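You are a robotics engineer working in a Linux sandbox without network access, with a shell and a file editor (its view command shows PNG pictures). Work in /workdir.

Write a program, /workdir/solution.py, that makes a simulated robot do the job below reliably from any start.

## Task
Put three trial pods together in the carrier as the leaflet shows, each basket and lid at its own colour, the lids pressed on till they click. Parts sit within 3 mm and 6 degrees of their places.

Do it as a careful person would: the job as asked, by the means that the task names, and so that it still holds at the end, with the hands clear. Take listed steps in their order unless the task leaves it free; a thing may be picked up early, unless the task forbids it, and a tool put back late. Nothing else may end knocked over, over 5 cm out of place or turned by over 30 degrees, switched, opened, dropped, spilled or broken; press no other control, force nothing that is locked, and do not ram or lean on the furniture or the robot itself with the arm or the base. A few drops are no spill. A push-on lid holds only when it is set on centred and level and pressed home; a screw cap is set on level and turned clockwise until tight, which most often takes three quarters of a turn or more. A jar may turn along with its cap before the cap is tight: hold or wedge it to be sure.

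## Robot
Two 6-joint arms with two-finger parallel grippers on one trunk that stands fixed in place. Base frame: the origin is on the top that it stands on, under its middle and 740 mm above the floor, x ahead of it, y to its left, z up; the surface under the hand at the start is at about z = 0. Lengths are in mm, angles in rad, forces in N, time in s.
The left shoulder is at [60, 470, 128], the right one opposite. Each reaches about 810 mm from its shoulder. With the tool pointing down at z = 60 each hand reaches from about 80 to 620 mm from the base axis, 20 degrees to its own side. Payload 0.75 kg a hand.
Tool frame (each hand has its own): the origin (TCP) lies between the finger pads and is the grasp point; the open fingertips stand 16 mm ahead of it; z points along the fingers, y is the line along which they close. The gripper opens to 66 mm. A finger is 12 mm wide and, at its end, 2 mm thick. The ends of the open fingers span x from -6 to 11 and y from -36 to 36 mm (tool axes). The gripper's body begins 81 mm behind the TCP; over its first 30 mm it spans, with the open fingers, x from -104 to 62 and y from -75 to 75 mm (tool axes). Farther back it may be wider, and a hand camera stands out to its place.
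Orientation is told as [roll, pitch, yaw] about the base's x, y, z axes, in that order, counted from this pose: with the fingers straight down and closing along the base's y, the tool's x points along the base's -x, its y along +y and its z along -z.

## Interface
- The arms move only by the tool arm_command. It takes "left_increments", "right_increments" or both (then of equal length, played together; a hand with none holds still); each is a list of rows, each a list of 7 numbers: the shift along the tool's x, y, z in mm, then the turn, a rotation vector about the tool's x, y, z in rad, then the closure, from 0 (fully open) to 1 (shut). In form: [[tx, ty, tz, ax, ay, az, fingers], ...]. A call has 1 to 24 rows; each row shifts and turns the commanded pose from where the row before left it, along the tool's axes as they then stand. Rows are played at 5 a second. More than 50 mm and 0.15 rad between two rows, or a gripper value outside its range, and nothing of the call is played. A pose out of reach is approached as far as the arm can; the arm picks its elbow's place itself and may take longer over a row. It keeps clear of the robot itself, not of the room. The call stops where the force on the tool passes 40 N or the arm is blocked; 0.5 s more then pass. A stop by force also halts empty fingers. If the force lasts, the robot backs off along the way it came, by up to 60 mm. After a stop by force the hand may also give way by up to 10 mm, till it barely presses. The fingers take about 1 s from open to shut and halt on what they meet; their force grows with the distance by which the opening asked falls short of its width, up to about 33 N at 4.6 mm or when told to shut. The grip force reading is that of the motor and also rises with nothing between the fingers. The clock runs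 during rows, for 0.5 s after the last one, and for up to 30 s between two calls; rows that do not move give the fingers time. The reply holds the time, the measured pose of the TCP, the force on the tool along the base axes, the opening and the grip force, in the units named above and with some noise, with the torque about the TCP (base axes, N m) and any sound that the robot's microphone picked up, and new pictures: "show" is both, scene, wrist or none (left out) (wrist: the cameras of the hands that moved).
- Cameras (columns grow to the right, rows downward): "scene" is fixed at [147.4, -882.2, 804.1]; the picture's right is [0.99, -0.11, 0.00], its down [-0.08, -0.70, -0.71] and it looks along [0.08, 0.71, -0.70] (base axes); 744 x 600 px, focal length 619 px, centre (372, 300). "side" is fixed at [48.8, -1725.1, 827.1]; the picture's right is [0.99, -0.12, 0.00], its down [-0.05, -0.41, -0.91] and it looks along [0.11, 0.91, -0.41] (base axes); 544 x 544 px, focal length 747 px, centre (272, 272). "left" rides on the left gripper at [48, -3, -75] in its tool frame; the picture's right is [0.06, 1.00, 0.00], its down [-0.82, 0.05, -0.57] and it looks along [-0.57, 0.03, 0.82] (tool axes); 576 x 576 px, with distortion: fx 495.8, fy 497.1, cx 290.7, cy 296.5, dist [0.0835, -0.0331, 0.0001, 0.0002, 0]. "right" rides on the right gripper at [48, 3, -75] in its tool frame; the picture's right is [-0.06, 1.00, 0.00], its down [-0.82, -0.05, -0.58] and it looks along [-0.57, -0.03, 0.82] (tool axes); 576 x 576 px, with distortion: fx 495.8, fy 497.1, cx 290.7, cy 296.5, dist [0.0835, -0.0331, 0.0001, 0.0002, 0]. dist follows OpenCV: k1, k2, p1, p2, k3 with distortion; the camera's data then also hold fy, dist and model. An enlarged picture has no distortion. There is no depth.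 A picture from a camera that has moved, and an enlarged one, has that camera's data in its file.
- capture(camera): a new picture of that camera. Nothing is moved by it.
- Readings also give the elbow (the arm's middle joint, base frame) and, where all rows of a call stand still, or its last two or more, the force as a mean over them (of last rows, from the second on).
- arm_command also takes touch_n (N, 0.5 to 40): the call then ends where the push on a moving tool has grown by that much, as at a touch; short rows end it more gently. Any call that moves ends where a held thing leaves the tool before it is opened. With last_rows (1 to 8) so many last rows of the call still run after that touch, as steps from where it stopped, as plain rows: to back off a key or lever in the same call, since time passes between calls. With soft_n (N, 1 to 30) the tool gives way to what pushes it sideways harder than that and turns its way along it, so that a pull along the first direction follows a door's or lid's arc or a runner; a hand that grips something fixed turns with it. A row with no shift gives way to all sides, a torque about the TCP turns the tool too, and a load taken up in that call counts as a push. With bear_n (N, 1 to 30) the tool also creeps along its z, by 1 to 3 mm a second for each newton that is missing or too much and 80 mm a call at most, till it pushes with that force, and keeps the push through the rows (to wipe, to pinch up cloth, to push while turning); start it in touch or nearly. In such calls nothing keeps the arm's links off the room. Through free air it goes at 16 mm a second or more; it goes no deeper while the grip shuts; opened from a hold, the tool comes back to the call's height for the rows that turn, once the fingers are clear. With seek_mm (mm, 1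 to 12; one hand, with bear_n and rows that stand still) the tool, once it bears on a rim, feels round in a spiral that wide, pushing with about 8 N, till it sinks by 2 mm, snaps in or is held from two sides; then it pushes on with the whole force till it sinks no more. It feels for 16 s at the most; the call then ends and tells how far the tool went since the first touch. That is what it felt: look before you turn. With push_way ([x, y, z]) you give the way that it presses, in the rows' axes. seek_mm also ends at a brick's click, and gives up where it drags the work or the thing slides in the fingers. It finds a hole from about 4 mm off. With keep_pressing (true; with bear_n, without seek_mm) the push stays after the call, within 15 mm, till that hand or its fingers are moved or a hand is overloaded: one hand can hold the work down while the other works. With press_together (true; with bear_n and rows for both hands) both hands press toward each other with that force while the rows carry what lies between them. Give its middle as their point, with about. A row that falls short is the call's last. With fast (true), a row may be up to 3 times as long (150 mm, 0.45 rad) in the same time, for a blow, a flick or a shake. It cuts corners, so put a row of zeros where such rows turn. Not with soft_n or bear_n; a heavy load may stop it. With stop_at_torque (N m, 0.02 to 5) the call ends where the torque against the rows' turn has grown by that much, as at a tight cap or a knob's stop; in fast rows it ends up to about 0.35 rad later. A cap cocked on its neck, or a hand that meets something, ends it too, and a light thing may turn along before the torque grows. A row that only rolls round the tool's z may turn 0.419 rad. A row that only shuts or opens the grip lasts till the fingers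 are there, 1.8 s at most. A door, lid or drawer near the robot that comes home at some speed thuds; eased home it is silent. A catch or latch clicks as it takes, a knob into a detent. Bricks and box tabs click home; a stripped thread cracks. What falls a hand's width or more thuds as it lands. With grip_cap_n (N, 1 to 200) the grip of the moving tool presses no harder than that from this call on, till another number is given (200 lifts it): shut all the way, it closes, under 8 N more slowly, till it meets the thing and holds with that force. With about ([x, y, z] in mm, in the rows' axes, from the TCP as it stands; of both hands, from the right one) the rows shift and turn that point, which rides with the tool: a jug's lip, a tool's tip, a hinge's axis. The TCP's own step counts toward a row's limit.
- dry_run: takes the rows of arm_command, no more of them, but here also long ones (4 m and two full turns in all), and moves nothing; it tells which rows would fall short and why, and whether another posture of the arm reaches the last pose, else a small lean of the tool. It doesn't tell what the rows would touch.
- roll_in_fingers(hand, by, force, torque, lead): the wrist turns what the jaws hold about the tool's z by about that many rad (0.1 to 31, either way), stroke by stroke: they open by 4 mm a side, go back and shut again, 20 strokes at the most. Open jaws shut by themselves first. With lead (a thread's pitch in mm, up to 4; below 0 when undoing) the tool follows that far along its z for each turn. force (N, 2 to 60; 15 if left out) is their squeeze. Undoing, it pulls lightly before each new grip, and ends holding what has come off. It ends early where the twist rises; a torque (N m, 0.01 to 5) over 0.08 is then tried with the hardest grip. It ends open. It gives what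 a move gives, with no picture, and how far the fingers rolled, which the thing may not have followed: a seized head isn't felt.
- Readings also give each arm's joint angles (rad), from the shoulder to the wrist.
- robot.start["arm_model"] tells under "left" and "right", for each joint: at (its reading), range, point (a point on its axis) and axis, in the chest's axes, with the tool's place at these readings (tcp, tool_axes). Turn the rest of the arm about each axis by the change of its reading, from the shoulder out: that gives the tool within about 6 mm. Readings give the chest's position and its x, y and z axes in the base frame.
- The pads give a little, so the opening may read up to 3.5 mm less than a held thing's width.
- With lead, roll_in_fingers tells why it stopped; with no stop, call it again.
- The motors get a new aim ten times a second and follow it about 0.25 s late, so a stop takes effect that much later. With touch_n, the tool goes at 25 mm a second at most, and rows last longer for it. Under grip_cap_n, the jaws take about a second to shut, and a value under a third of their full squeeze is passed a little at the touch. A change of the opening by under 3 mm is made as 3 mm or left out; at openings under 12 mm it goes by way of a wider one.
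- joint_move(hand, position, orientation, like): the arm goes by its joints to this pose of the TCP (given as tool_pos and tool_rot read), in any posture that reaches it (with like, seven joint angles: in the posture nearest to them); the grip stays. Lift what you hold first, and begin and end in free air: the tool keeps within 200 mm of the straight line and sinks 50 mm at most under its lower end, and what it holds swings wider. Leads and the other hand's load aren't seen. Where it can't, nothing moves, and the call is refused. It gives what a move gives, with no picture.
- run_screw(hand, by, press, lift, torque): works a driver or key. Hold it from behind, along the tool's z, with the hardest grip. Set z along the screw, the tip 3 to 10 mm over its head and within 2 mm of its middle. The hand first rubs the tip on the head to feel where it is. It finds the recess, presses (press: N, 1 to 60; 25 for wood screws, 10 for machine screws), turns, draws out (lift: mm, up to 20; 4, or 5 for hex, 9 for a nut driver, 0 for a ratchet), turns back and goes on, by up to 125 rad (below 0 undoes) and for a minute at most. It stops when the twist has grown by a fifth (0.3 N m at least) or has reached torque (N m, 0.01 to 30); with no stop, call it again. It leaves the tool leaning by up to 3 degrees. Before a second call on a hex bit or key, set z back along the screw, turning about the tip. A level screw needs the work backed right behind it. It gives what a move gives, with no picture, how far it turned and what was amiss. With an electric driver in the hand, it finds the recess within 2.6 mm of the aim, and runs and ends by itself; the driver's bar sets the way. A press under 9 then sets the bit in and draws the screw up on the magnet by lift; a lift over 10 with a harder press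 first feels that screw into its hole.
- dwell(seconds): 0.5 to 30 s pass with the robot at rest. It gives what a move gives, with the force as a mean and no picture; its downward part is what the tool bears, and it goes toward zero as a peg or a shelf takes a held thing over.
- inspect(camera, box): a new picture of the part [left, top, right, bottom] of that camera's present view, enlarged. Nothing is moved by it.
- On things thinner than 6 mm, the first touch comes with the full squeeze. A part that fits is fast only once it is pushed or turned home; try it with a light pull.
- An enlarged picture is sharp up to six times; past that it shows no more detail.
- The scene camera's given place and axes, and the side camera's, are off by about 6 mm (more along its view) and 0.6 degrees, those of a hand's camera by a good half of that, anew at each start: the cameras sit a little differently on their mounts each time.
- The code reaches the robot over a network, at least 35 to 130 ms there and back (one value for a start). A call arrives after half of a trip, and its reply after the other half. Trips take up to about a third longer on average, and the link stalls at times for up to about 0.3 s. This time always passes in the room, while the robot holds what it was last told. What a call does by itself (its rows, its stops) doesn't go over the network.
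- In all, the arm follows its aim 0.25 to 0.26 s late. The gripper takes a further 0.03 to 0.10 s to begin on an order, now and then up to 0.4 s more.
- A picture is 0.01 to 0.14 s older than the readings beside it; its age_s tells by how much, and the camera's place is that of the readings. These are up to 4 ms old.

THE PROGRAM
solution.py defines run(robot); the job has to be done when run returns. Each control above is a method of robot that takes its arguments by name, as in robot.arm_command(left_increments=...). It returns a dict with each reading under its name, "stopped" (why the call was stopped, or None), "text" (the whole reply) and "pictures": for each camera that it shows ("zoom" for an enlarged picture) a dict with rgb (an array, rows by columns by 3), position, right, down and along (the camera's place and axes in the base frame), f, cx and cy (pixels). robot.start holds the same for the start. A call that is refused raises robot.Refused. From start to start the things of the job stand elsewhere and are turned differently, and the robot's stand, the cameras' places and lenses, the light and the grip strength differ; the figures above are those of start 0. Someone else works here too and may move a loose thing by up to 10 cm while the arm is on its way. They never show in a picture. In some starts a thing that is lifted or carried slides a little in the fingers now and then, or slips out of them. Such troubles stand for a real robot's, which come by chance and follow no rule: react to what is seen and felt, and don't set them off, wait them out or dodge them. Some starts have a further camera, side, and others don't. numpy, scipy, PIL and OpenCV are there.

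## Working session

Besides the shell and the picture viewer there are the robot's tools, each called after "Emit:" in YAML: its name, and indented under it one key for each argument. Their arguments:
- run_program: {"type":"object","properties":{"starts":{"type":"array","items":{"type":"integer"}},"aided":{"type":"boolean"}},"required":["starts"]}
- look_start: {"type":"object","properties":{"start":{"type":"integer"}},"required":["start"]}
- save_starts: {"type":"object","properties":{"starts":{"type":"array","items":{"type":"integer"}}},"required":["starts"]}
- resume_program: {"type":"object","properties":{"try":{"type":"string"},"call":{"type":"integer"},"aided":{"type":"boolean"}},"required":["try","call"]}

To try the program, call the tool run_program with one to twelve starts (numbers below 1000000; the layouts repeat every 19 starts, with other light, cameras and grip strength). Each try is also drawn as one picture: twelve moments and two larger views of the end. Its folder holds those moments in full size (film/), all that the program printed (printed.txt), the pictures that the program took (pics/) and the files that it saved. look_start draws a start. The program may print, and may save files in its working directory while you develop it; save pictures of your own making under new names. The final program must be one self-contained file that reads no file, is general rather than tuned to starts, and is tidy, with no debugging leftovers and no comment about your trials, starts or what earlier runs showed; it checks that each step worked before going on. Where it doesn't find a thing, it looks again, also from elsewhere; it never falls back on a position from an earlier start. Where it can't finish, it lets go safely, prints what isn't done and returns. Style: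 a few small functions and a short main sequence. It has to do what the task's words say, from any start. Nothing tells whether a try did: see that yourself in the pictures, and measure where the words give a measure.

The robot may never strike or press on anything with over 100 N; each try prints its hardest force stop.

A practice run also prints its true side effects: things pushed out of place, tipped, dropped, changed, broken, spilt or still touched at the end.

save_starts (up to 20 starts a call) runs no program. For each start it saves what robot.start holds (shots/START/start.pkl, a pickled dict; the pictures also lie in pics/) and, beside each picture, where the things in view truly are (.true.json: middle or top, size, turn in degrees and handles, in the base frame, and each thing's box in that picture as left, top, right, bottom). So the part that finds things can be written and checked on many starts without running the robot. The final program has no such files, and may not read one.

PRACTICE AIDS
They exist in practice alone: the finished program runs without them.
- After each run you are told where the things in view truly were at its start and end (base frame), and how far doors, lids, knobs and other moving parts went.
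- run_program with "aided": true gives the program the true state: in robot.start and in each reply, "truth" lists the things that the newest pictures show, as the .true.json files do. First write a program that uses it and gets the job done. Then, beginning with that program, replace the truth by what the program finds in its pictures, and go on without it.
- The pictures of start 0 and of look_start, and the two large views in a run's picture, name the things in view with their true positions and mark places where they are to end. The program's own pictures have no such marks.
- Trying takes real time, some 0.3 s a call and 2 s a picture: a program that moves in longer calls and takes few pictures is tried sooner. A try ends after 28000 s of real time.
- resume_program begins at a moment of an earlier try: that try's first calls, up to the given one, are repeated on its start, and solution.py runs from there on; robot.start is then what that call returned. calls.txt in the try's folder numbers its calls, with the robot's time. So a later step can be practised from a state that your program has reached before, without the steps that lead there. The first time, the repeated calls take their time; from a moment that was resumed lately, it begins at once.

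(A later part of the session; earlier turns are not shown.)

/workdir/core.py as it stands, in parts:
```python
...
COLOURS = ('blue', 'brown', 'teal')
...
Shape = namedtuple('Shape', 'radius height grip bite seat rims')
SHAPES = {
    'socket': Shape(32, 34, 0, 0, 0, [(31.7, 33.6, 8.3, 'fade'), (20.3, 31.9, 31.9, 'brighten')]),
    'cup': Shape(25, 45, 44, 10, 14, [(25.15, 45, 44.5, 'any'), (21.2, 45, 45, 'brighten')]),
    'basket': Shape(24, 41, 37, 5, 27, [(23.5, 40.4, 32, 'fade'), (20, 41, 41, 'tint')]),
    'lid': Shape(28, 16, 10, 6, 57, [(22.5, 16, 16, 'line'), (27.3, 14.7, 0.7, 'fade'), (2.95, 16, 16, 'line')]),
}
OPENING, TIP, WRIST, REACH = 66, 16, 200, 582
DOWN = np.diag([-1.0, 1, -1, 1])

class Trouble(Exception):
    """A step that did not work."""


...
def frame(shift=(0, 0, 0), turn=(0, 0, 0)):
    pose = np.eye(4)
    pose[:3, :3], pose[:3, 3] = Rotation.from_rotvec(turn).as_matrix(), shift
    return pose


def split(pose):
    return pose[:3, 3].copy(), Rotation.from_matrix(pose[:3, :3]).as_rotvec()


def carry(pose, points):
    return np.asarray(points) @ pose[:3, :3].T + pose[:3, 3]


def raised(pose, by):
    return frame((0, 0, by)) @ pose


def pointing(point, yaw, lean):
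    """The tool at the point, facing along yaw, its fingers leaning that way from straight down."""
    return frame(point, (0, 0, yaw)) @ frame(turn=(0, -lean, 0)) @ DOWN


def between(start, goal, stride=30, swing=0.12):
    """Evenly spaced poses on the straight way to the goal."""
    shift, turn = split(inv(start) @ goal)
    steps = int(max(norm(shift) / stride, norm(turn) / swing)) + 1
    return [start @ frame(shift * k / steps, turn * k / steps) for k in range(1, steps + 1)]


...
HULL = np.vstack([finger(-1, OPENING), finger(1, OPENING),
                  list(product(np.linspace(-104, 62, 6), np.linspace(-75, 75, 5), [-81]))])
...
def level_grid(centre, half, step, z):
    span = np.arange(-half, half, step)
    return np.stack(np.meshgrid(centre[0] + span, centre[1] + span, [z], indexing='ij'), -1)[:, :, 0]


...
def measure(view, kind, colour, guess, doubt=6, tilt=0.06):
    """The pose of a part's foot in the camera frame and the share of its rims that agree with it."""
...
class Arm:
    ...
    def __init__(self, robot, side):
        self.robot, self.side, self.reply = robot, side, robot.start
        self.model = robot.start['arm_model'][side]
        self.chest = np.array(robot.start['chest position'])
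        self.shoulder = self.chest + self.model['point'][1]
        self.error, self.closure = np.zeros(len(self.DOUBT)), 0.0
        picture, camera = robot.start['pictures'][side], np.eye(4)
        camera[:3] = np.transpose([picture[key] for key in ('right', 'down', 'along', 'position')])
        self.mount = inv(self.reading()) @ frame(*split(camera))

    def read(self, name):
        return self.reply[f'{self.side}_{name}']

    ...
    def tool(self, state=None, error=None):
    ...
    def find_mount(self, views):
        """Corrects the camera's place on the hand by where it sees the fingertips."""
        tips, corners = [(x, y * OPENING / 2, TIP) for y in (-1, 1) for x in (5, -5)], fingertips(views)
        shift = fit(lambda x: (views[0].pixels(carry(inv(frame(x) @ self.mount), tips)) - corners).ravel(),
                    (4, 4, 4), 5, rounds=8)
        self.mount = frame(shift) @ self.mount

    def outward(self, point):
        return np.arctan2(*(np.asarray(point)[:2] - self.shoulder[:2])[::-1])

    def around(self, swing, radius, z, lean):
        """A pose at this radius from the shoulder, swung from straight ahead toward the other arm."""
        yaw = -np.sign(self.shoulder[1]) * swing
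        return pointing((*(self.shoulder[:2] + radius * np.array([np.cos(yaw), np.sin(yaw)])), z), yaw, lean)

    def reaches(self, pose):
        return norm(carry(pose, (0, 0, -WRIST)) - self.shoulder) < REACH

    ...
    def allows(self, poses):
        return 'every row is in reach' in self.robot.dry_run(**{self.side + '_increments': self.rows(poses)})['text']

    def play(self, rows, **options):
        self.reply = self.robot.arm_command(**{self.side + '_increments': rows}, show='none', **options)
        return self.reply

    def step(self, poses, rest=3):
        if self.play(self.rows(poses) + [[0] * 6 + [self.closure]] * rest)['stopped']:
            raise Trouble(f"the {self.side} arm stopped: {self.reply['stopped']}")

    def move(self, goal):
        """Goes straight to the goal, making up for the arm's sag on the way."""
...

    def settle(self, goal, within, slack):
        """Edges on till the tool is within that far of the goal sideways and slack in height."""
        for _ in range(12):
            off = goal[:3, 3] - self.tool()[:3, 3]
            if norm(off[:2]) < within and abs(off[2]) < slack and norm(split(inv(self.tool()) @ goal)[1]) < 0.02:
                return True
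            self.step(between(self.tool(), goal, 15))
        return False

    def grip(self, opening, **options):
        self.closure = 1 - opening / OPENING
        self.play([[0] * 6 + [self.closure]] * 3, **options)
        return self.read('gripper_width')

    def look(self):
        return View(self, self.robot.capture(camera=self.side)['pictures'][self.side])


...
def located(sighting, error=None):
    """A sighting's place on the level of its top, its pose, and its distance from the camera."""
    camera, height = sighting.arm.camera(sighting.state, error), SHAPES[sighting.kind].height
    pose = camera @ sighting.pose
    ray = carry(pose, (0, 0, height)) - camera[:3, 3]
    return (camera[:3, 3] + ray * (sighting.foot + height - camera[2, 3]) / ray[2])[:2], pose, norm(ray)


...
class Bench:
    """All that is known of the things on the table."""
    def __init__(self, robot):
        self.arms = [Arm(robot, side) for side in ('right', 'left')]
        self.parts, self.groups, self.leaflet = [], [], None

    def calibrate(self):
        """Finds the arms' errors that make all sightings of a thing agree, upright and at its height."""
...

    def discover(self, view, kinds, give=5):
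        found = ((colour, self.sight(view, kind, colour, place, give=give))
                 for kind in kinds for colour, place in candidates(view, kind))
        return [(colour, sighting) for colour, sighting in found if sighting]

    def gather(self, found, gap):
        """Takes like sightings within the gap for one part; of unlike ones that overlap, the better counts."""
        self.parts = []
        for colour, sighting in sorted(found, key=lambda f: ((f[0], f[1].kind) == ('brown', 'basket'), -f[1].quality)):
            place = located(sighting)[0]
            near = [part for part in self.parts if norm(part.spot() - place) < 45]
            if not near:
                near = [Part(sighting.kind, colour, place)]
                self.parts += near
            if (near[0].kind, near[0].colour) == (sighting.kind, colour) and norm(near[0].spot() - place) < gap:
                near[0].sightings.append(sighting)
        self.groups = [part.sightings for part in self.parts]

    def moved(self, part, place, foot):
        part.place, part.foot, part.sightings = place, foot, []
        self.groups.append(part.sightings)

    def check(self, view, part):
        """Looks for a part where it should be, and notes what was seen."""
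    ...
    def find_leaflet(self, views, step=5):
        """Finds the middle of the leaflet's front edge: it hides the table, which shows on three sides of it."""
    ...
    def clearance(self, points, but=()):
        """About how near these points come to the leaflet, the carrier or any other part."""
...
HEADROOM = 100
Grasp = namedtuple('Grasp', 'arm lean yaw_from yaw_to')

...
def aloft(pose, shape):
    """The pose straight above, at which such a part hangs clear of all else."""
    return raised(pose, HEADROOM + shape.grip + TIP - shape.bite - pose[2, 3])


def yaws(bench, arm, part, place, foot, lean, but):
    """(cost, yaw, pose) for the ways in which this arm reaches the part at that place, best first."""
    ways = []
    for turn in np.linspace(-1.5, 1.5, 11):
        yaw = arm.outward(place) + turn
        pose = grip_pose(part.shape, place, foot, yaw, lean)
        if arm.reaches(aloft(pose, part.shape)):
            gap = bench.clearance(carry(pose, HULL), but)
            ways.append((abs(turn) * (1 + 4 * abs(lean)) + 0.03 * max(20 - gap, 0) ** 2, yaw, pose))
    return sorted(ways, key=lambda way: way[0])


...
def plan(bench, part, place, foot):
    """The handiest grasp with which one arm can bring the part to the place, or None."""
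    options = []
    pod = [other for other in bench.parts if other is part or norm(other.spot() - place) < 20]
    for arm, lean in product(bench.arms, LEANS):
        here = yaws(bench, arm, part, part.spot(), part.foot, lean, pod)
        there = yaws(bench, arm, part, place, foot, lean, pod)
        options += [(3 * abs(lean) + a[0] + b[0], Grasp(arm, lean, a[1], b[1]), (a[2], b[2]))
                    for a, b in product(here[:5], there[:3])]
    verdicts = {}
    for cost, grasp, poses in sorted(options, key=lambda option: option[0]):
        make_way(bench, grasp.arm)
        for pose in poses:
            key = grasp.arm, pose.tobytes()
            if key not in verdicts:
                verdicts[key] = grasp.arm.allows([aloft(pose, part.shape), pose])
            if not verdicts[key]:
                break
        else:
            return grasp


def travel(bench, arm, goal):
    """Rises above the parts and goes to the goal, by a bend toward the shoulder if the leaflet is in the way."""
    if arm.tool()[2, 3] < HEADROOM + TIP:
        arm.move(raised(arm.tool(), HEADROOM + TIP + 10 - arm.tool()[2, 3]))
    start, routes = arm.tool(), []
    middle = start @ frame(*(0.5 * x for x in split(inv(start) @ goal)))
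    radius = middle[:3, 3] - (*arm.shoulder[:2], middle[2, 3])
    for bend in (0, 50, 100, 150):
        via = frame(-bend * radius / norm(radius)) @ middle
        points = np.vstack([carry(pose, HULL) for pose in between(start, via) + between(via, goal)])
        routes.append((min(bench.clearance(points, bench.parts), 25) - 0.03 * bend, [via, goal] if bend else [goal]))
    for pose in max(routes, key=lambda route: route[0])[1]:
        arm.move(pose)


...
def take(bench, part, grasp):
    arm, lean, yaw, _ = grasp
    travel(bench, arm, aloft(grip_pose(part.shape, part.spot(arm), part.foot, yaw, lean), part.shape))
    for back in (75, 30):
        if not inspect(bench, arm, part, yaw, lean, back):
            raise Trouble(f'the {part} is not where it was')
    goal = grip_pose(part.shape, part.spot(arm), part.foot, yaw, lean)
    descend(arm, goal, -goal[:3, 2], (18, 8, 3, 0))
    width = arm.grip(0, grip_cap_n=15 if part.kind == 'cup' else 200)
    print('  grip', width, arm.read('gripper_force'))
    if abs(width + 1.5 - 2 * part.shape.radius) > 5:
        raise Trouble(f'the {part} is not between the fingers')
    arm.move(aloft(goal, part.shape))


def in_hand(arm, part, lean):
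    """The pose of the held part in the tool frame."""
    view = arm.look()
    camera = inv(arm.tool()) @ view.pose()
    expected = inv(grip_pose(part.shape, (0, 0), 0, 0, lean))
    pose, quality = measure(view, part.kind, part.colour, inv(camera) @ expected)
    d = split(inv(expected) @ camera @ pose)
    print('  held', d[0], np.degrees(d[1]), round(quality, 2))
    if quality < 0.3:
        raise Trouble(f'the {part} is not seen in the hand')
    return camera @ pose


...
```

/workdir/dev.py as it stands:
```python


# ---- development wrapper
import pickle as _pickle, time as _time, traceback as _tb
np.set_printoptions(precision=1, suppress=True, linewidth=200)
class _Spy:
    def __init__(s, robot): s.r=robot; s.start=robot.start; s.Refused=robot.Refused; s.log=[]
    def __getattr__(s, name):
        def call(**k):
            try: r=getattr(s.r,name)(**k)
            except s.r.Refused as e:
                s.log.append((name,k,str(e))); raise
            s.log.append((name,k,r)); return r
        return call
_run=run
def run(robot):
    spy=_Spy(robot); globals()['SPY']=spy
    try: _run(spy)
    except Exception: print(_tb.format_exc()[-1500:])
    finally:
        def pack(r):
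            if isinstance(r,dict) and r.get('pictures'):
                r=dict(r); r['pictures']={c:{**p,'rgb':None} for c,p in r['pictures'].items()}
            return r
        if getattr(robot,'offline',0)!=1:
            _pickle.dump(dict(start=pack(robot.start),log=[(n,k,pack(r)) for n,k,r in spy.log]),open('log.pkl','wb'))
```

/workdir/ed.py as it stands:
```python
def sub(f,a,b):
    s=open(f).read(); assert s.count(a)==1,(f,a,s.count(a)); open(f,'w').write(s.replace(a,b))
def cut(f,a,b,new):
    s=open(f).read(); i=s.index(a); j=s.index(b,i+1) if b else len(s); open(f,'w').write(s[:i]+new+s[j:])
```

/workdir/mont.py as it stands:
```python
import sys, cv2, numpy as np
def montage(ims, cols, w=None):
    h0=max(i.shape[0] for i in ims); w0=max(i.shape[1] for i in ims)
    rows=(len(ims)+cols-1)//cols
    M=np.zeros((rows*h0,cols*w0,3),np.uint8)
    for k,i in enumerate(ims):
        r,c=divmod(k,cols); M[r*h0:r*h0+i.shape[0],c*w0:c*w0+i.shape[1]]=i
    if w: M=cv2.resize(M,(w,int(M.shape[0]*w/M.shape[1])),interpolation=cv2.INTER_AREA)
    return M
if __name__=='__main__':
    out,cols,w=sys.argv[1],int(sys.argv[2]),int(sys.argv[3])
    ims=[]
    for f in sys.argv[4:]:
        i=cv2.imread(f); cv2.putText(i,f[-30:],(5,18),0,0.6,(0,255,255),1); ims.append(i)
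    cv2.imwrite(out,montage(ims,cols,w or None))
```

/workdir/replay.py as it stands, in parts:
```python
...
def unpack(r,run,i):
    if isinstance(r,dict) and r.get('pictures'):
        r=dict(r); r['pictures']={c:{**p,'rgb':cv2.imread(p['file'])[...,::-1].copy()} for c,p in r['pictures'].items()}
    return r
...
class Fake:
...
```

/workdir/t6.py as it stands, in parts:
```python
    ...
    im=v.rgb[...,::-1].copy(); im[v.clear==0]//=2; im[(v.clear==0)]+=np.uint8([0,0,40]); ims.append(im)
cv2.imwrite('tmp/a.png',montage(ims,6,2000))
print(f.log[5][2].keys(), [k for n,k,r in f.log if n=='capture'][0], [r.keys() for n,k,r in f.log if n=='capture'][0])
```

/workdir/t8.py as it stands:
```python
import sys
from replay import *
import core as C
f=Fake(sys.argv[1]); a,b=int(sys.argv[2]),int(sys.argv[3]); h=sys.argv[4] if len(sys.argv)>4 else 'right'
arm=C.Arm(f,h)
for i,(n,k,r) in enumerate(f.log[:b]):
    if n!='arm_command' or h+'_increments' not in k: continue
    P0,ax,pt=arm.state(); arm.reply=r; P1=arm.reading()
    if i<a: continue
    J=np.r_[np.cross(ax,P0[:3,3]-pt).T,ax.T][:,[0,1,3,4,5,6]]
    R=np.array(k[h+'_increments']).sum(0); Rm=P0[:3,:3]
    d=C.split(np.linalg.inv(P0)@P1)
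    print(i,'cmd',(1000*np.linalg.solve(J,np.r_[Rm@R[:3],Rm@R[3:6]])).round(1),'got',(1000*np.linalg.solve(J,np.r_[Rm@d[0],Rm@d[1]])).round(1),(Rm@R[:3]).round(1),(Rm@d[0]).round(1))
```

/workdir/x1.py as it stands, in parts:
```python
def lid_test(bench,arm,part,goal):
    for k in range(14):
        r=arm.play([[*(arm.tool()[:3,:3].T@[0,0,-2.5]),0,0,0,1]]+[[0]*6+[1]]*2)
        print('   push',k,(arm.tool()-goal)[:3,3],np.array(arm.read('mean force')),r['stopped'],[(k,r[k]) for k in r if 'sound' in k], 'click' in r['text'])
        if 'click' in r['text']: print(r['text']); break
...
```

```bash
cd /workdir; python - <<'E'
from ed import *
cut('src/c_arm.py',"    def settle(","    def grip(",'''    def approach(self, goal, way=UP, within=0.7):
        """Comes to the goal from the given side, advancing only while on line; tells whether it got there.

        The joints stick, so the steps get shorter toward the end and errors are undone bit by bit.
        """
        before = np.inf
        for tries in range(30):
            pose = self.tool()
            left = (pose - goal)[:3, 3] @ way
            aside = (pose - goal)[:3, 3] - left * way
            on_line = norm(aside) < within * (1 + tries / 15) + 0.1 * max(left, 0)
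            blocked = before - left < 0.5 and self.read('ft_force')[2] > 9
            if left < 0.7 and on_line or blocked:
                break
            advance = max(0.55 * left, min(left, 3), 0) if on_line else 0
            turn = split(inv(pose) @ goal)[1]
            self.step(between(pose, frame(-advance * way - 0.7 * aside) @ pose @ frame(turn=0.7 * turn), 12))
            before = left
        note('   approach', tries, round(left, 1), aside, blocked)
        return left < 2.5

''')
sub('src/a_geo.py',"DOWN = np.diag([-1.0, 1, -1, 1])","UP, DOWN = np.array([0, 0, 1.0]), np.diag([-1.0, 1, -1, 1])")
sub('src/a_geo.py',"Shape(28, 16, 10, 6, 57,","Shape(28, 16, 10, 6, 55.5,")
sub('src/a_geo.py',"Shape(24, 41, 37, 5, 27,","Shape(24, 41, 37, 4.5, 27,")
sub('src/d_world.py',"        self.parts = []\n        for colour, sighting in sorted","        for colour, sighting in sorted")
sub('src/d_world.py',"""                self.parts += near
""","""                self.parts += near
                self.groups.append(near[0].sightings)
""")
sub('src/d_world.py',"""            if (near[0].kind, near[0].colour) == (sighting.kind, colour) and norm(near[0].spot() - place) < gap:
                near[0].sightings.append(sighting)
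        self.groups = [part.sightings for part in self.parts]
""","""            if (near[0].kind, near[0].colour) == (sighting.kind, colour) and norm(near[0].spot() - place) < gap:
                near[0].sightings.append(sighting)
""")
sub('src/d_world.py',"self.parts, self.groups, self.leaflet = [], [], None","self.parts, self.groups, self.leaflet = [], [], None\n        self.pods = {colour: [] for colour in COLOURS}")
sub('src/d_world.py',"    def moved(self",'''    def loose(self, kind, colour):
        """The known parts that would serve for this place in a pod, from right to left."""
        built = sum(self.pods.values(), [])
        return sorted((part for part in self.parts if part.kind == kind and part.colour in (colour, None)
                       and part not in built), key=lambda part: part.spot()[1])

    def moved(self''')
E
cat > src/e_task.py <<'E'
# ---------------------------------------------------------------- planning and travel

SURVEY = [(swing, 200, 260, -0.35) for swing in (0.1, 0.6, 1.1, 1.55)] + \
         [(swing, 400, 280, 0.0) for swing in (1.4, 1.05, 0.7, 0.35, 0.0)]
PARK = (0.0, 250, 260, 0.0)
LEANS = (0.0, 0.2, 0.35, 0.5, 0.65, -0.25, -0.5)
HEADROOM = 100
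Grasp = namedtuple('Grasp', 'arm lean yaw_from yaw_to')


def grip_pose(shape, place, foot, yaw, lean):
    return pointing((*place, foot + shape.grip), yaw, lean) @ frame((0, 0, shape.bite - TIP))


def aloft(pose, shape):
    """The pose straight above, at which such a part hangs clear of all else."""
    return raised(pose, HEADROOM + shape.grip + TIP - shape.bite - pose[2, 3])


def travel(bench, arm, goal):
    """Rises above the parts and goes to the goal, by a bend toward the shoulder if the leaflet is in the way."""
    if arm.tool()[2, 3] < HEADROOM + TIP - 10:
        arm.move(raised(arm.tool(), HEADROOM + TIP + 10 - arm.tool()[2, 3]))
    start, routes = arm.tool(), []
    middle = start @ frame(*(0.5 * x for x in split(inv(start) @ goal)))
    radius = middle[:3, 3] - (*arm.shoulder[:2], middle[2, 3])
    for bend in (0, 50, 100, 150):
        via = frame(-bend * radius / norm(radius)) @ middle
        points = np.vstack([carry(pose, HULL) for pose in between(start, via) + between(via, goal)])
        routes.append((min(bench.clearance(points, bench.parts), 25) - 0.03 * bend, [via, goal] if bend else [goal]))
    for pose in max(routes, key=lambda route: route[0])[1]:
        arm.move(pose)


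def make_way(bench, arm=None):
    """Parks all arms but this one."""
    for other in bench.arms:
        if other is not arm and norm(other.tool()[:3, 3] - other.around(*PARK)[:3, 3]) > 30:
            travel(bench, other, other.around(*PARK))


def yaws(bench, arm, part, place, foot, lean, but):
    """(cost, yaw, pose) for the ways in which this arm reaches the part at that place, best first."""
    ways = []
    for turn in np.linspace(-1.5, 1.5, 11):
        yaw = arm.outward(place) + turn
        pose = grip_pose(part.shape, place, foot, yaw, lean)
        if arm.reaches(aloft(pose, part.shape)):
            gap = bench.clearance(carry(pose, HULL), but)
            ways.append((abs(turn) * (1 + 4 * abs(lean)) + 0.03 * max(20 - gap, 0) ** 2, yaw, pose))
    return sorted(ways, key=lambda way: way[0])


def plan(bench, part, place, foot):
    """The handiest grasp with which one arm can bring the part to the place, or None."""
    options, verdicts = [], {}
    but = [other for other in bench.parts if min(norm(other.spot() - end) for end in (place, part.spot())) < 20]
    for arm, lean in product(bench.arms, LEANS):
        here = yaws(bench, arm, part, part.spot(), part.foot, lean, but)
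        there = yaws(bench, arm, part, place, foot, lean, but)
        options += [(3 * abs(lean) + a[0] + b[0], Grasp(arm, lean, a[1], b[1]), (a[2], b[2]))
                    for a, b in product(here[:5], there[:3])]

    def allowed(arm, pose):
        key = arm, pose.tobytes()
        if key not in verdicts:
            make_way(bench, arm)
            verdicts[key] = arm.allows([aloft(pose, part.shape), pose])
        return verdicts[key]

    for cost, grasp, poses in sorted(options, key=lambda option: option[0]):
        if all(allowed(grasp.arm, pose) for pose in poses):
            note('plan', part, part.spot(), '->', place, grasp.arm.side, 'lean', grasp.lean, 'turns', np.array([grasp.yaw_from - grasp.arm.outward(part.spot()), grasp.yaw_to - grasp.arm.outward(place)]), 'cost', round(cost, 1), 'dry', len(verdicts))
            return grasp


def free_spot(bench, part):
    """A clear place on the table that both arms reach well."""
    ring = 45 * np.array([(np.cos(a), np.sin(a), 0) for a in np.arange(0, 6.2, 0.4)])
    spots = level_grid((280, 0), 180, 20, 0).reshape(-1, 3)
    return min(spots, key=lambda spot: max(norm(spot - arm.shoulder) for arm in bench.arms)
               + 10 * max(30 - bench.clearance(spot + ring, [part]), 0) + 2 * max(180 - spot[0], 0))[:2]


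# ---------------------------------------------------------------- looking

def survey(bench):
    """Looks over the whole table with both hands, which also tells each arm's errors."""
    views = []
    for arm in bench.arms:
        make_way(bench, arm)
        for station in SURVEY:
            arm.move(arm.around(*station))
            views.append(arm.look())
        arm.find_mount(views[-len(SURVEY):])
    found = [find for view in views for find in bench.discover(view, give=25)]
    for gap in (45, 8):
        bench.parts, bench.groups = [], []
        bench.gather(found, gap)
        bench.calibrate()
    bench.find_leaflet(views)
    note('survey', [(str(p), p.spot().round().tolist()) for p in bench.parts], bench.leaflet is not None and split(bench.leaflet))


def find(bench, kind, colour):
    """The loose parts of this kind and colour; if none is known, looks for one where the hands have last been."""
    active = max(bench.arms, key=lambda arm: arm.reply['clock'])
    last = active.tool()[:2, 3]
    for arm, station in sorted(product(bench.arms, SURVEY), key=lambda s: (
            s[0] is not active, norm(s[0].around(*s[1])[:2, 3] - last))):
        if bench.loose(kind, colour):
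            break
        make_way(bench, arm)
        travel(bench, arm, arm.around(*station))
        bench.gather(bench.discover(arm.look()), 8)
        note('  search', arm.side, station, [(str(p), p.spot()) for p in bench.loose(kind, colour)])
    if not bench.loose(kind, colour):
        raise Lost(f'no {kind} is to be found for the {colour} pod')
    return bench.loose(kind, colour)


def examine(bench, arm, part, yaw, lean, back=70):
    """A close look at the part from that far behind its grip: its pose, or None if it is not there."""
    arm.move(grip_pose(part.shape, part.spot(arm), part.foot, yaw, lean) @ frame((0, 0, -back)))
    sighting = bench.check(arm.look(), part)
    note('  look', part, back, sighting and (located(sighting)[0], located(sighting)[1][2, 3].round(1), np.degrees(located(sighting)[1][:2, 2]), round(sighting.quality, 2)))
    return located(sighting)[1] if sighting else None


def in_hand(arm, part, expected):
    """The pose of the held part in the tool frame."""
    view = arm.look()
    camera = inv(arm.tool()) @ view.pose()
    pose, quality = measure(view, part.kind, part.colour, inv(camera) @ expected)
    note('  held', split(inv(expected) @ camera @ pose)[0], np.degrees(split(inv(expected) @ camera @ pose)[1]), round(quality, 2))
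    if quality < 0.3:
        raise Trouble(f'the {part} is not seen in the hand')
    return camera @ pose


# ---------------------------------------------------------------- handling

def take(bench, part, grasp):
    arm, lean, yaw, _ = grasp
    travel(bench, arm, aloft(grip_pose(part.shape, part.spot(arm), part.foot, yaw, lean), part.shape))
    for back in (70, 30):
        if examine(bench, arm, part, yaw, lean, back) is None:
            raise Trouble(f'the {part} is not where it was')
    goal = grip_pose(part.shape, part.spot(arm), part.foot, yaw, lean)
    if not arm.approach(goal, -goal[:3, 2], 1.2):
        raise Trouble(f'the fingers do not get round the {part}')
    width = arm.grip(0, grip_cap_n=15 if part.kind == 'cup' else 200)
    note('  grip', width)
    if abs(width + 2.5 - 2 * part.shape.radius) > 4:
        raise Trouble(f'the {part} is not between the fingers')
    arm.move(aloft(goal, part.shape))


def put(bench, part, grasp, place, foot):
    """Sets the held part down there, lets go, and returns its pose as then seen."""
    arm, lean, _, yaw = grasp
    travel(bench, arm, aloft(grip_pose(part.shape, place, foot, yaw, lean), part.shape))
    held = inv(grip_pose(part.shape, (0, 0), 0, 0, lean))
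    below = max([0] + [other.foot + other.shape.height for other in bench.parts
                       if other is not part and norm(other.spot() - place) < 20])
    for z, within in ((below + 8, 1.2), (foot + (0 if part.kind == 'lid' else 1), 0.7)):
        held = in_hand(arm, part, held)
        arm.approach(frame((*place, z), (0, 0, yaw)) @ inv(held), within=within)
    arm.grip(OPENING)
    bench.moved(part, place, foot)
    arm.move(raised(arm.tool(), 35))
    pose = examine(bench, arm, part, yaw, lean)
    if pose is None:
        raise Trouble(f'the {part} does not stand where it was put')
    return pose


def press(bench, lid, grasp):
    """Presses on the lid's middle with the fingertips, harder and harder, till it clicks."""
    arm, lean, _, yaw = grasp
    arm.grip(24, grip_cap_n=200)
    goal = pointing((*lid.spot(arm), lid.foot + lid.shape.height + 2), yaw, lean) @ frame((5 * np.sign(lean), 0, -TIP))
    arm.approach(goal, within=1)
    way = arm.tool()[:3, :3].T @ pointing((0, 0, 0), arm.outward(lid.spot(arm)), -0.3)[:3, 2]
    clicked = False
    for force in (10, 17, 23, 29):
        reply = arm.play([[0] * 6 + [arm.closure]] * 15, bear_n=force, push_way=way.tolist())
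        note('  press', force, (arm.tool() - goal)[:3, 3], arm.read('mean force'), reply.get('heard'), reply['stopped'])
        clicked = any(sound in str(reply.get('heard')) for sound in ('snap', 'click'))
        if clicked:
            break
    arm.move(raised(goal, 35))
    arm.grip(OPENING)
    examine(bench, arm, lid, yaw, lean)
    return clicked


def bring(bench, parts, base):
    """Seats one of the parts on the base, by way of the table if no one arm reaches both."""
    seat = parts[0].shape.seat
    for part in parts:
        grasp = plan(bench, part, base.spot(), seat)
        if grasp:
            break
    else:
        part, spot = parts[0], free_spot(bench, parts[0])
        grasp = plan(bench, part, spot, 0)
        if grasp:
            handle(bench, part, grasp, spot, 0)
            grasp = plan(bench, part, base.spot(), seat)
        if not grasp:
            raise Lost(f'the {part} is out of reach')
    arm = grasp.arm
    if not any(s.arm is arm and norm(s.pose[:3, 3]) < 220 for s in base.sightings):
        travel(bench, arm, aloft(grip_pose(part.shape, base.spot(arm), seat, grasp.yaw_to, grasp.lean), part.shape))
        examine(bench, arm, base, grasp.yaw_to, grasp.lean, 90 if base.kind == 'socket' else 70)
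    pose = handle(bench, part, grasp, base, seat)
    if norm(part.spot(arm) - base.spot(arm)) > 3 or abs(pose[2, 3] - seat) > 3 or norm(pose[:2, 2]) > 0.08:
        raise Trouble(f'the {part} is not seated')
    return part, grasp


def handle(bench, part, grasp, target, foot):
    """Moves the part; if that goes wrong its place is no longer known."""
    try:
        take(bench, part, grasp)
        return put(bench, part, grasp, target.spot(grasp.arm) if isinstance(target, Part) else target, foot)
    except Trouble:
        bench.parts.remove(part)
        grasp.arm.grip(OPENING)
        raise


def add(bench, kind, colour):
    """Adds the next part to the pod of this colour."""
    pod = bench.pods[colour]
    if not pod:
        pod += find(bench, 'socket', colour)[:1]
    for _ in range(4):
        try:
            part, grasp = bring(bench, find(bench, kind, colour), pod[-1])
            if kind == 'lid' and not press(bench, part, grasp):
                raise Trouble(f'the {part} does not click')
            pod.append(part)
            return
        except Trouble as trouble:
            print(f'{trouble}; trying again')
    raise Lost(f'the {kind} of the {colour} pod is not in place')


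def run(robot):
    bench = Bench(robot)
    survey(bench)
    colours = list(COLOURS)
    for kind, colour in product(('cup', 'basket', 'lid'), COLOURS):
        try:
            if colour in colours:
                add(bench, kind, colour)
        except Lost as reason:
            print(f'Not done: {reason}')
            colours.remove(colour)
    make_way(bench)
    print('All three pods are together.' if len(colours) == 3 else 'Not all done.')
E
python - <<'E'
from ed import *
sub('src/a_geo.py','''    """A step that did not work."""
''','''    """A step that did not work and is worth another try."""


class Lost(Exception):
    """A pod that cannot be finished."""
''')
sub('src/d_world.py',"def discover(self, view, kinds, give=5):","def discover(self, view, give=5):")
sub('src/d_world.py',"for kind in kinds for","for kind in SHAPES for")
sub('dev.py',"_run=run\n","""_run=run
_N=[]
def note(*a):
    import re
    s=re.sub(r'np.float64|array','',' '.join(map(str,a))); _N.append(f'{len(SPY.log) if not getattr(SPY.r,"offline",0)==1 else SPY.r.i:4d} '+s)
    if getattr(SPY.r,'offline',0)==1: print(_N[-1][:300])
_print=print
def print(*a):
    if getattr(SPY.r,'offline',0)!=1: _N.append(f'{len(SPY.log):4d} ## '+' '.join(map(str,a)))
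    _print(*a)
""")
sub('dev.py',"            _pickle.dump(","            open('notes.txt','w').write('\\n'.join(_N)+'\\n')\n            _pickle.dump(")
E
cat > build.sh <<'E'
#!/bin/bash
# build.sh [extra.py] : dev build ; build.sh final : clean build (note lines dropped)
cd /workdir
cat src/*.py | grep -v '^ *note(' > core.py
if [ "$1" = final ]; then cp core.py solution.py; else cat src/*.py $1 dev.py > solution.py; fi
python -m py_compile solution.py core.py
E
./build.sh
```

```text
(no output)
```

Emit:
run_program:
  starts: [0]
  aided: true

```text
start 0: the program ran to its end; ended at 848 s after 548 calls; force stops 0; side effects: none; picture: runs/016_start0/film.png
truly, at the start (base frame, mm): empty pod cup middle [249.0, 83.0, 22.0], turned -6.0 degrees; teal filter basket middle [420.0, -407.0, 21.0], turned 126.0 degrees; empty pod cup middle [337.0, 173.0, 22.0], turned -41.0 degrees; brown filter basket middle [392.0, -541.0, 21.0], turned -172.0 degrees; empty pod cup middle [515.0, 258.0, 22.0], turned 177.0 degrees; blue filter basket middle [294.0, -342.0, 21.0], turned 45.0 degrees; teal pod lid middle [129.0, -118.0, 8.0], turned 9.0 degrees; brown pod lid middle [245.0, -17.0, 8.0], turned 9.0 degrees; blue pod lid middle [227.0, -101.0, 8.0], turned 156.0 degrees; pod leaflet middle [619.0, -116.0, 133.0], turned -76.0 degrees
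truly, at the end (base frame, mm): empty pod cup middle [415.0, -188.0, 46.0], turned -27.0 degrees; teal filter basket middle [420.0, -407.0, 21.0], turned 126.0 degrees; empty pod cup middle [184.0, 79.0, 22.0], turned -51.0 degrees; brown filter basket middle [392.0, -541.0, 21.0], turned -172.0 degrees; empty pod cup middle [184.0, 79.0, 33.0], turned 128.0 degrees; blue filter basket middle [294.0, -342.0, 21.0], turned 45.0 degrees; teal pod lid middle [129.0, -118.0, 8.0], turned 9.0 degrees; brown pod lid middle [245.0, -17.0, 8.0], turned 9.0 degrees; blue pod lid middle [227.0, -101.0, 8.0], turned 156.0 degrees
the empty cup does not stand where it was put; trying again
the empty cup does not stand where it was put; trying again
the empty cup does not stand where it was put; trying again
the empty cup is not where it was; trying again
Not done: the cup of the blue pod is not in place
the empty cup is not where it was; trying again
the empty cup is not where it was; trying again
the empty cup is not where it was; trying again
Not done: no cup is to be found for the brown pod
the empty cup is not where it was; trying again
the empty cup is not where it was; trying again
the empty cup is not where it was; trying again
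the empty cup is not where it was; trying again
Not done: the cup of the teal pod is not in place
Not all done.
```

```bash
cd /workdir; cut -c1-170 runs/016_start0/notes.txt
```

```text
  42 survey [('blue basket', [290.0, -341.0]), ('empty cup', [331.0, 174.0]), ('blue lid', [221.0, -101.0]), ('empty cup', [243.0, 83.0]), ('empty cup', [507.0, 259.0]), 
  45 plan empty cup [242.6  83.2] -> [ 403.6 -189. ] right lean 0.35 turns [0. 0.] cost 1.0 dry 2
  49   look blue socket 90 (([ 403.7, -188.6]), (-2.0), ([1.4, 0.5]), (0.88))
  54   look empty cup 70 (([242.6,  83.5]), (0.3), ([ 0.6, -0.5]), (0.88))
  57   look empty cup 30 (([242.6,  83.5]), (0.1), ([ 0.5, -0.5]), (0.86))
  62    approach 5 0.3 [ 0.2 -0.6 -0.2] False
  63   grip 46.4
  68   held [ 3.6  0.8 -0.9] [ 0.6 -1.9 -0. ] 0.78
  74    approach 6 -0.2 [0.1 0.5 0. ] False
  75   held [ 0.2  0.  -0.1] [ 0.  -0.1  0. ] 0.82
  81    approach 6 8.7 [1.  1.1 0. ] True
  86   look empty cup 70 None
  87 ## the empty cup does not stand where it was put; trying again
  91 plan empty cup [331.  173.8] -> [180  80] left lean 0.0 turns [0. 0.] cost 0.0 dry 2
  95   look empty cup 70 (([331. , 173.8]), (-0.9), ([0.3, 0.1]), (1.0))
  97   look empty cup 30 (([331.1, 174. ]), (-0.9), ([0.3, 0.1]), (1.0))
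 100    approach 3 0.4 [-0.8  0.3  0. ] False
 101   grip 47.7
 104   held [ 5.1 -0.9 -4. ] [-1.6 -3.1 -0. ] 0.96
 109    approach 5 -0.0 [-0.3  0.   0. ] False
 110   held [ 0.1 -0.2  0. ] [-0.3 -0.1 -0. ] 0.95
 115    approach 5 -0.7 [-0.7  0.3  0. ] False
 119   look empty cup 70 None
 120 ## the empty cup does not stand where it was put; trying again
 122 plan empty cup [507.5 259.1] -> [180  80] left lean 0.0 turns [0. 0.] cost 0.0 dry 2
 127   look empty cup 70 (([508. , 258.8]), (-1.4), ([ 0.3, -0.1]), (1.0))
 129   look empty cup 30 (([507.9, 258.6]), (-1.2), ([ 0.3, -0.1]), (0.98))
 133    approach 4 -0.1 [ 0.3 -0.3  0. ] False
 134   grip 47.5
 140   held [ 3.7 -0.1 -3.1] [-0.5 -2.7 -0. ] 0.96
 150    approach 10 0.6 [-1.  -0.9  0. ] True
 151   held [1.6 0.5 0.4] [ 0.8 -2.2  0. ] 0.93
 152    approach 1 7.7 [-0.9 -0.8  0. ] True
 157   look empty cup 70 None
 158 ## the empty cup does not stand where it was put; trying again
 160   search left (1.4, 400, 280, 0.0) []
 162   search left (1.05, 400, 280, 0.0) []
 165   search left (1.1, 200, 260, -0.35) []
 167   search left (1.55, 200, 260, -0.35) [('empty cup', ([184.3,  72.2]))]
 172 plan empty cup [184.3  72.2] -> [ 403.6 -189.9] right lean 0.2 turns [0. 0.] cost 0.6 dry 2
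 179   look empty cup 70 None
 180 ## the empty cup is not where it was; trying again
 180 ## Not done: the cup of the blue pod is not in place
 183   search right (1.4, 400, 280, 0.0) []
 185   search right (1.05, 400, 280, 0.0) []
 187   search right (0.7, 400, 280, 0.0) []
 190   search right (1.55, 200, 260, -0.35) []
 192   search right (1.1, 200, 260, -0.35) []
 194   search right (0.6, 200, 260, -0.35) []
 197   search right (0.35, 400, 280, 0.0) []
 200   search right (0.1, 200, 260, -0.35) []
 203   search right (0.0, 400, 280, 0.0) []
 208   search left (1.4, 400, 280, 0.0) []
 210   search left (1.05, 400, 280, 0.0) [('empty cup', ([178.4,  77.1]))]
 214 plan empty cup [178.4  77.1] -> [403.9 -99.9] right lean 0.2 turns [0. 0.] cost 0.6 dry 2
 219   look brown socket 90 (([403.6, -99.6]), (-2.1), ([ 0.6, -0.2]), (0.78))
 224   look empty cup 70 None
 225 ## the empty cup is not where it was; trying again
 228   search right (1.4, 400, 280, 0.0) []
 230   search right (1.05, 400, 280, 0.0) []
 232   search right (0.7, 400, 280, 0.0) []
 235   search right (1.55, 200, 260, -0.35) []
 237   search right (1.1, 200, 260, -0.35) []
 239   search right (0.6, 200, 260, -0.35) []
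 242   search right (0.35, 400, 280, 0.0) []
 245   search right (0.1, 200, 260, -0.35) []
 248   search right (0.0, 400, 280, 0.0) []
 253   search left (1.4, 400, 280, 0.0) []
 255   search left (1.05, 400, 280, 0.0) []
 258   search left (1.1, 200, 260, -0.35) []
 260   search left (1.55, 200, 260, -0.35) [('empty cup', ([183.9,  72.5]))]
 265 plan empty cup [183.9  72.5] -> [403.6 -99.6] right lean 0.2 turns [0. 0.] cost 0.6 dry 2
 271   look empty cup 70 None
 272 ## the empty cup is not where it was; trying again
 275   search right (1.4, 400, 280, 0.0) []
 277   search right (1.05, 400, 280, 0.0) []
 279   search right (0.7, 400, 280, 0.0) []
 282   search right (1.55, 200, 260, -0.35) []
 284   search right (1.1, 200, 260, -0.35) []
 286   search right (0.6, 200, 260, -0.35) []
 289   search right (0.35, 400, 280, 0.0) []
 292   search right (0.1, 200, 260, -0.35) []
 295   search right (0.0, 400, 280, 0.0) []
 300   search left (1.4, 400, 280, 0.0) []
 302   search left (1.05, 400, 280, 0.0) []
 305   search left (1.1, 200, 260, -0.35) []
 308   search left (0.7, 400, 280, 0.0) []
 311   search left (1.55, 200, 260, -0.35) [('empty cup', ([184.2,  71.8]))]
 316 plan empty cup [184.2  71.8] -> [403.6 -99.6] right lean 0.2 turns [0. 0.] cost 0.6 dry 2
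 322   look empty cup 70 None
 323 ## the empty cup is not where it was; trying again
 326   search right (1.4, 400, 280, 0.0) []
 328   search right (1.05, 400, 280, 0.0) []
 330   search right (0.7, 400, 280, 0.0) []
 333   search right (1.55, 200, 260, -0.35) []
 335   search right (1.1, 200, 260, -0.35) []
 337   search right (0.6, 200, 260, -0.35) []
 340   search right (0.35, 400, 280, 0.0) []
 343   search right (0.1, 200, 260, -0.35) []
 346   search right (0.0, 400, 280, 0.0) []
 351   search left (1.4, 400, 280, 0.0) []
 353   search left (1.05, 400, 280, 0.0) []
 356   search left (1.1, 200, 260, -0.35) []
 359   search left (0.7, 400, 280, 0.0) []
 362   search left (1.55, 200, 260, -0.35) []
 365   search left (0.6, 200, 260, -0.35) []
 368   search left (0.35, 400, 280, 0.0) []
 371   search left (0.1, 200, 260, -0.35) []
 374   search left (0.0, 400, 280, 0.0) []
 374 ## Not done: no cup is to be found for the brown pod
 376   search left (0.0, 400, 280, 0.0) []
 378   search left (0.35, 400, 280, 0.0) []
 381   search left (0.1, 200, 260, -0.35) []
 383   search left (0.6, 200, 260, -0.35) []
 386   search left (0.7, 400, 280, 0.0) []
 389   search left (1.1, 200, 260, -0.35) []
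 392   search left (1.05, 400, 280, 0.0) []
 395   search left (1.55, 200, 260, -0.35) [('empty cup', ([183.9,  72.5]))]
 400 plan empty cup [183.9  72.5] -> [404.2  -9.7] right lean 0.2 turns [0. 0.] cost 0.6 dry 2
 406   look teal socket 90 (([403.7,  -9. ]), (-1.5), ([ 0.9, -0.4]), (0.76))
 411   look empty cup 70 None
 412 ## the empty cup is not where it was; trying again
 415   search right (1.4, 400, 280, 0.0) []
 417   search right (1.05, 400, 280, 0.0) []
 419   search right (0.7, 400, 280, 0.0) []
 422   search right (1.55, 200, 260, -0.35) []
 424   search right (1.1, 200, 260, -0.35) []
 426   search right (0.6, 200, 260, -0.35) []
 429   search right (0.35, 400, 280, 0.0) []
 432   search right (0.1, 200, 260, -0.35) []
 435   search right (0.0, 400, 280, 0.0) []
 440   search left (1.4, 400, 280, 0.0) []
 442   search left (1.05, 400, 280, 0.0) []
 445   search left (1.1, 200, 260, -0.35) [('empty cup', ([180.7,  71.8]))]
 449 plan empty cup [180.7  71.8] -> [403.7  -9. ] right lean 0.2 turns [0. 0.] cost 0.6 dry 2
 455   look empty cup 70 None
 456 ## the empty cup is not where it was; trying again
 459   search right (1.4, 400, 280, 0.0) []
 461   search right (1.05, 400, 280, 0.0) []
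 463   search right (0.7, 400, 280, 0.0) []
 466   search right (1.55, 200, 260, -0.35) []
 468   search right (1.1, 200, 260, -0.35) []
 470   search right (0.6, 200, 260, -0.35) []
 473   search right (0.35, 400, 280, 0.0) []
 476   search right (0.1, 200, 260, -0.35) []
 479   search right (0.0, 400, 280, 0.0) []
 484   search left (1.4, 400, 280, 0.0) []
 486   search left (1.05, 400, 280, 0.0) []
 489   search left (1.1, 200, 260, -0.35) [('empty cup', ([180.7,  71.9]))]
 493 plan empty cup [180.7  71.9] -> [403.7  -9. ] right lean 0.2 turns [0. 0.] cost 0.6 dry 2
 499   look empty cup 70 None
 500 ## the empty cup is not where it was; trying again
 503   search right (1.4, 400, 280, 0.0) []
 505   search right (1.05, 400, 280, 0.0) []
 507   search right (0.7, 400, 280, 0.0) []
 510   search right (1.55, 200, 260, -0.35) []
 512   search right (1.1, 200, 260, -0.35) []
 514   search right (0.6, 200, 260, -0.35) []
 517   search right (0.35, 400, 280, 0.0) []
 520   search right (0.1, 200, 260, -0.35) []
 523   search right (0.0, 400, 280, 0.0) []
 528   search left (1.4, 400, 280, 0.0) []
 530   search left (1.05, 400, 280, 0.0) []
 533   search left (1.1, 200, 260, -0.35) [('empty cup', ([180.4,  72.1]))]
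 537 plan empty cup [180.4  72.1] -> [403.7  -9. ] right lean 0.2 turns [0. 0.] cost 0.6 dry 2
 543   look empty cup 70 None
 544 ## the empty cup is not where it was; trying again
 544 ## Not done: the cup of the teal pod is not in place
 548 ## Not all done.
```

```bash
cd /workdir; cat > pv.py <<'E'
import sys
from replay import *
f=Fake(sys.argv[1]); ims=[]
for i in map(int,sys.argv[2:]):
    n,k,r=f.log[i-1]
    p=list(r['pictures'].values())[0]; im=cv2.imread(p['file']); cv2.putText(im,str(i),(5,570),0,1,(0,255,255),2); ims.append(im)
    P=np.array(p['position'])[:2]
    print(i,[(t['name'][-9:],t['centre'],t['tilt']) for t in r.get('truth',[]) if np.hypot(*(t['centre'][:2]-P))<130])
cv2.imwrite('tmp/a.png',montage(ims,min(4,len(ims)),500*min(4,len(ims))))
E
python pv.py runs/016_start0 49 68 75 86 97 104 110 119; python t8.py runs/016_start0 75 86
```

```text
49 [('er basket', [294.0, -342.0, 21.0], 0)]
68 [('y pod cup', [405.0, -191.0, 127.0], 1), ('er basket', [294.0, -342.0, 21.0], 0)]
75 [('y pod cup', [406.0, -192.0, 69.0], 1), ('er basket', [294.0, -342.0, 21.0], 0)]
86 [('y pod cup', [415.0, -188.0, 46.0], 25), ('er basket', [294.0, -342.0, 21.0], 0)]
97 [('y pod cup', [337.0, 173.0, 22.0], 0)]
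104 [('y pod cup', [187.0, 80.0, 129.0], 1)]
110 [('y pod cup', [184.0, 82.0, 32.0], 3)]
119 [('y pod cup', [184.0, 83.0, 22.0], 0)]
75 cmd [ -0.8  20.3  25.   -0.7 -43.3  -0.3] got [  0.6  19.9  19.1   2.1 -34.2  -8.4] [ -0.1  -0.4 -14.7] [ -0.6   0.5 -13.1]
76 cmd [ -1.2  10.1  13.9  -2.  -25.2   5.2] got [ -0.9   5.6   5.1  -0.2 -29.7   0.4] [ 0.3 -0.6 -7.5] [ 3.   2.2 -2.3]
77 cmd [-0.6 -2.5  0.9 -0.5 13.7  3. ] got [ 0.1  0.3  2.4 -4.1 -3.3 13.6] [-1.8 -2.1 -0.1] [ 0.2 -0.5 -0.7]
78 cmd [-0.6 -2.   0.   2.6 14.2 -6.6] got [ -1.1  -0.5  -2.4   4.   22.6 -10.5] [-2.  -1.7 -0.1] [-2.6 -2.3 -0.5]
79 cmd [  0.1   7.2  10.9  -1.6 -19.5   2.5] got [  0.4   0.2   8.3  -0.2 -22.5   0.4] [-0.2 -0.2 -5.6] [ 1.   1.2 -1.4]
80 cmd [-0.2  0.1 -2.1 -0.3 10.4  0.7] got [-0.2  0.  -0.8  0.6  3.6 -4.6] [-0.9 -1.  -0.1] [-0.3 -0.3 -0. ]
81 cmd [ 0. -0. -0. -0.  0. -0.] got [-0.1 -1.1 -0.2 -2.9 -6.7  2.4] [0. 0. 0.] [1.3 0.6 1. ]
82 cmd [  0.  -54.3 -53.9   5.3 108.1  -7.2] got [ -0.9 -44.8  24.9   1.5  45.8  -3.7] [-0.  0. 35.] [-11.   -9.8   8.8]
83 cmd [  0.9  -8.3 -80.5   2.3  62.9  -1.7] got [ -1.4 -11.7 -78.   10.3  61.6 -10.3] [11.1  9.6 26.2] [10.6  9.4 26.9]
84 cmd [  -2.5 -104.    79.3    8.8   10.2    2.4] got [   0.8 -100.    62.    -0.8   10.2    7.9] [-19.  -15.5  18.5] [-15.  -12.2  22.7]
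```

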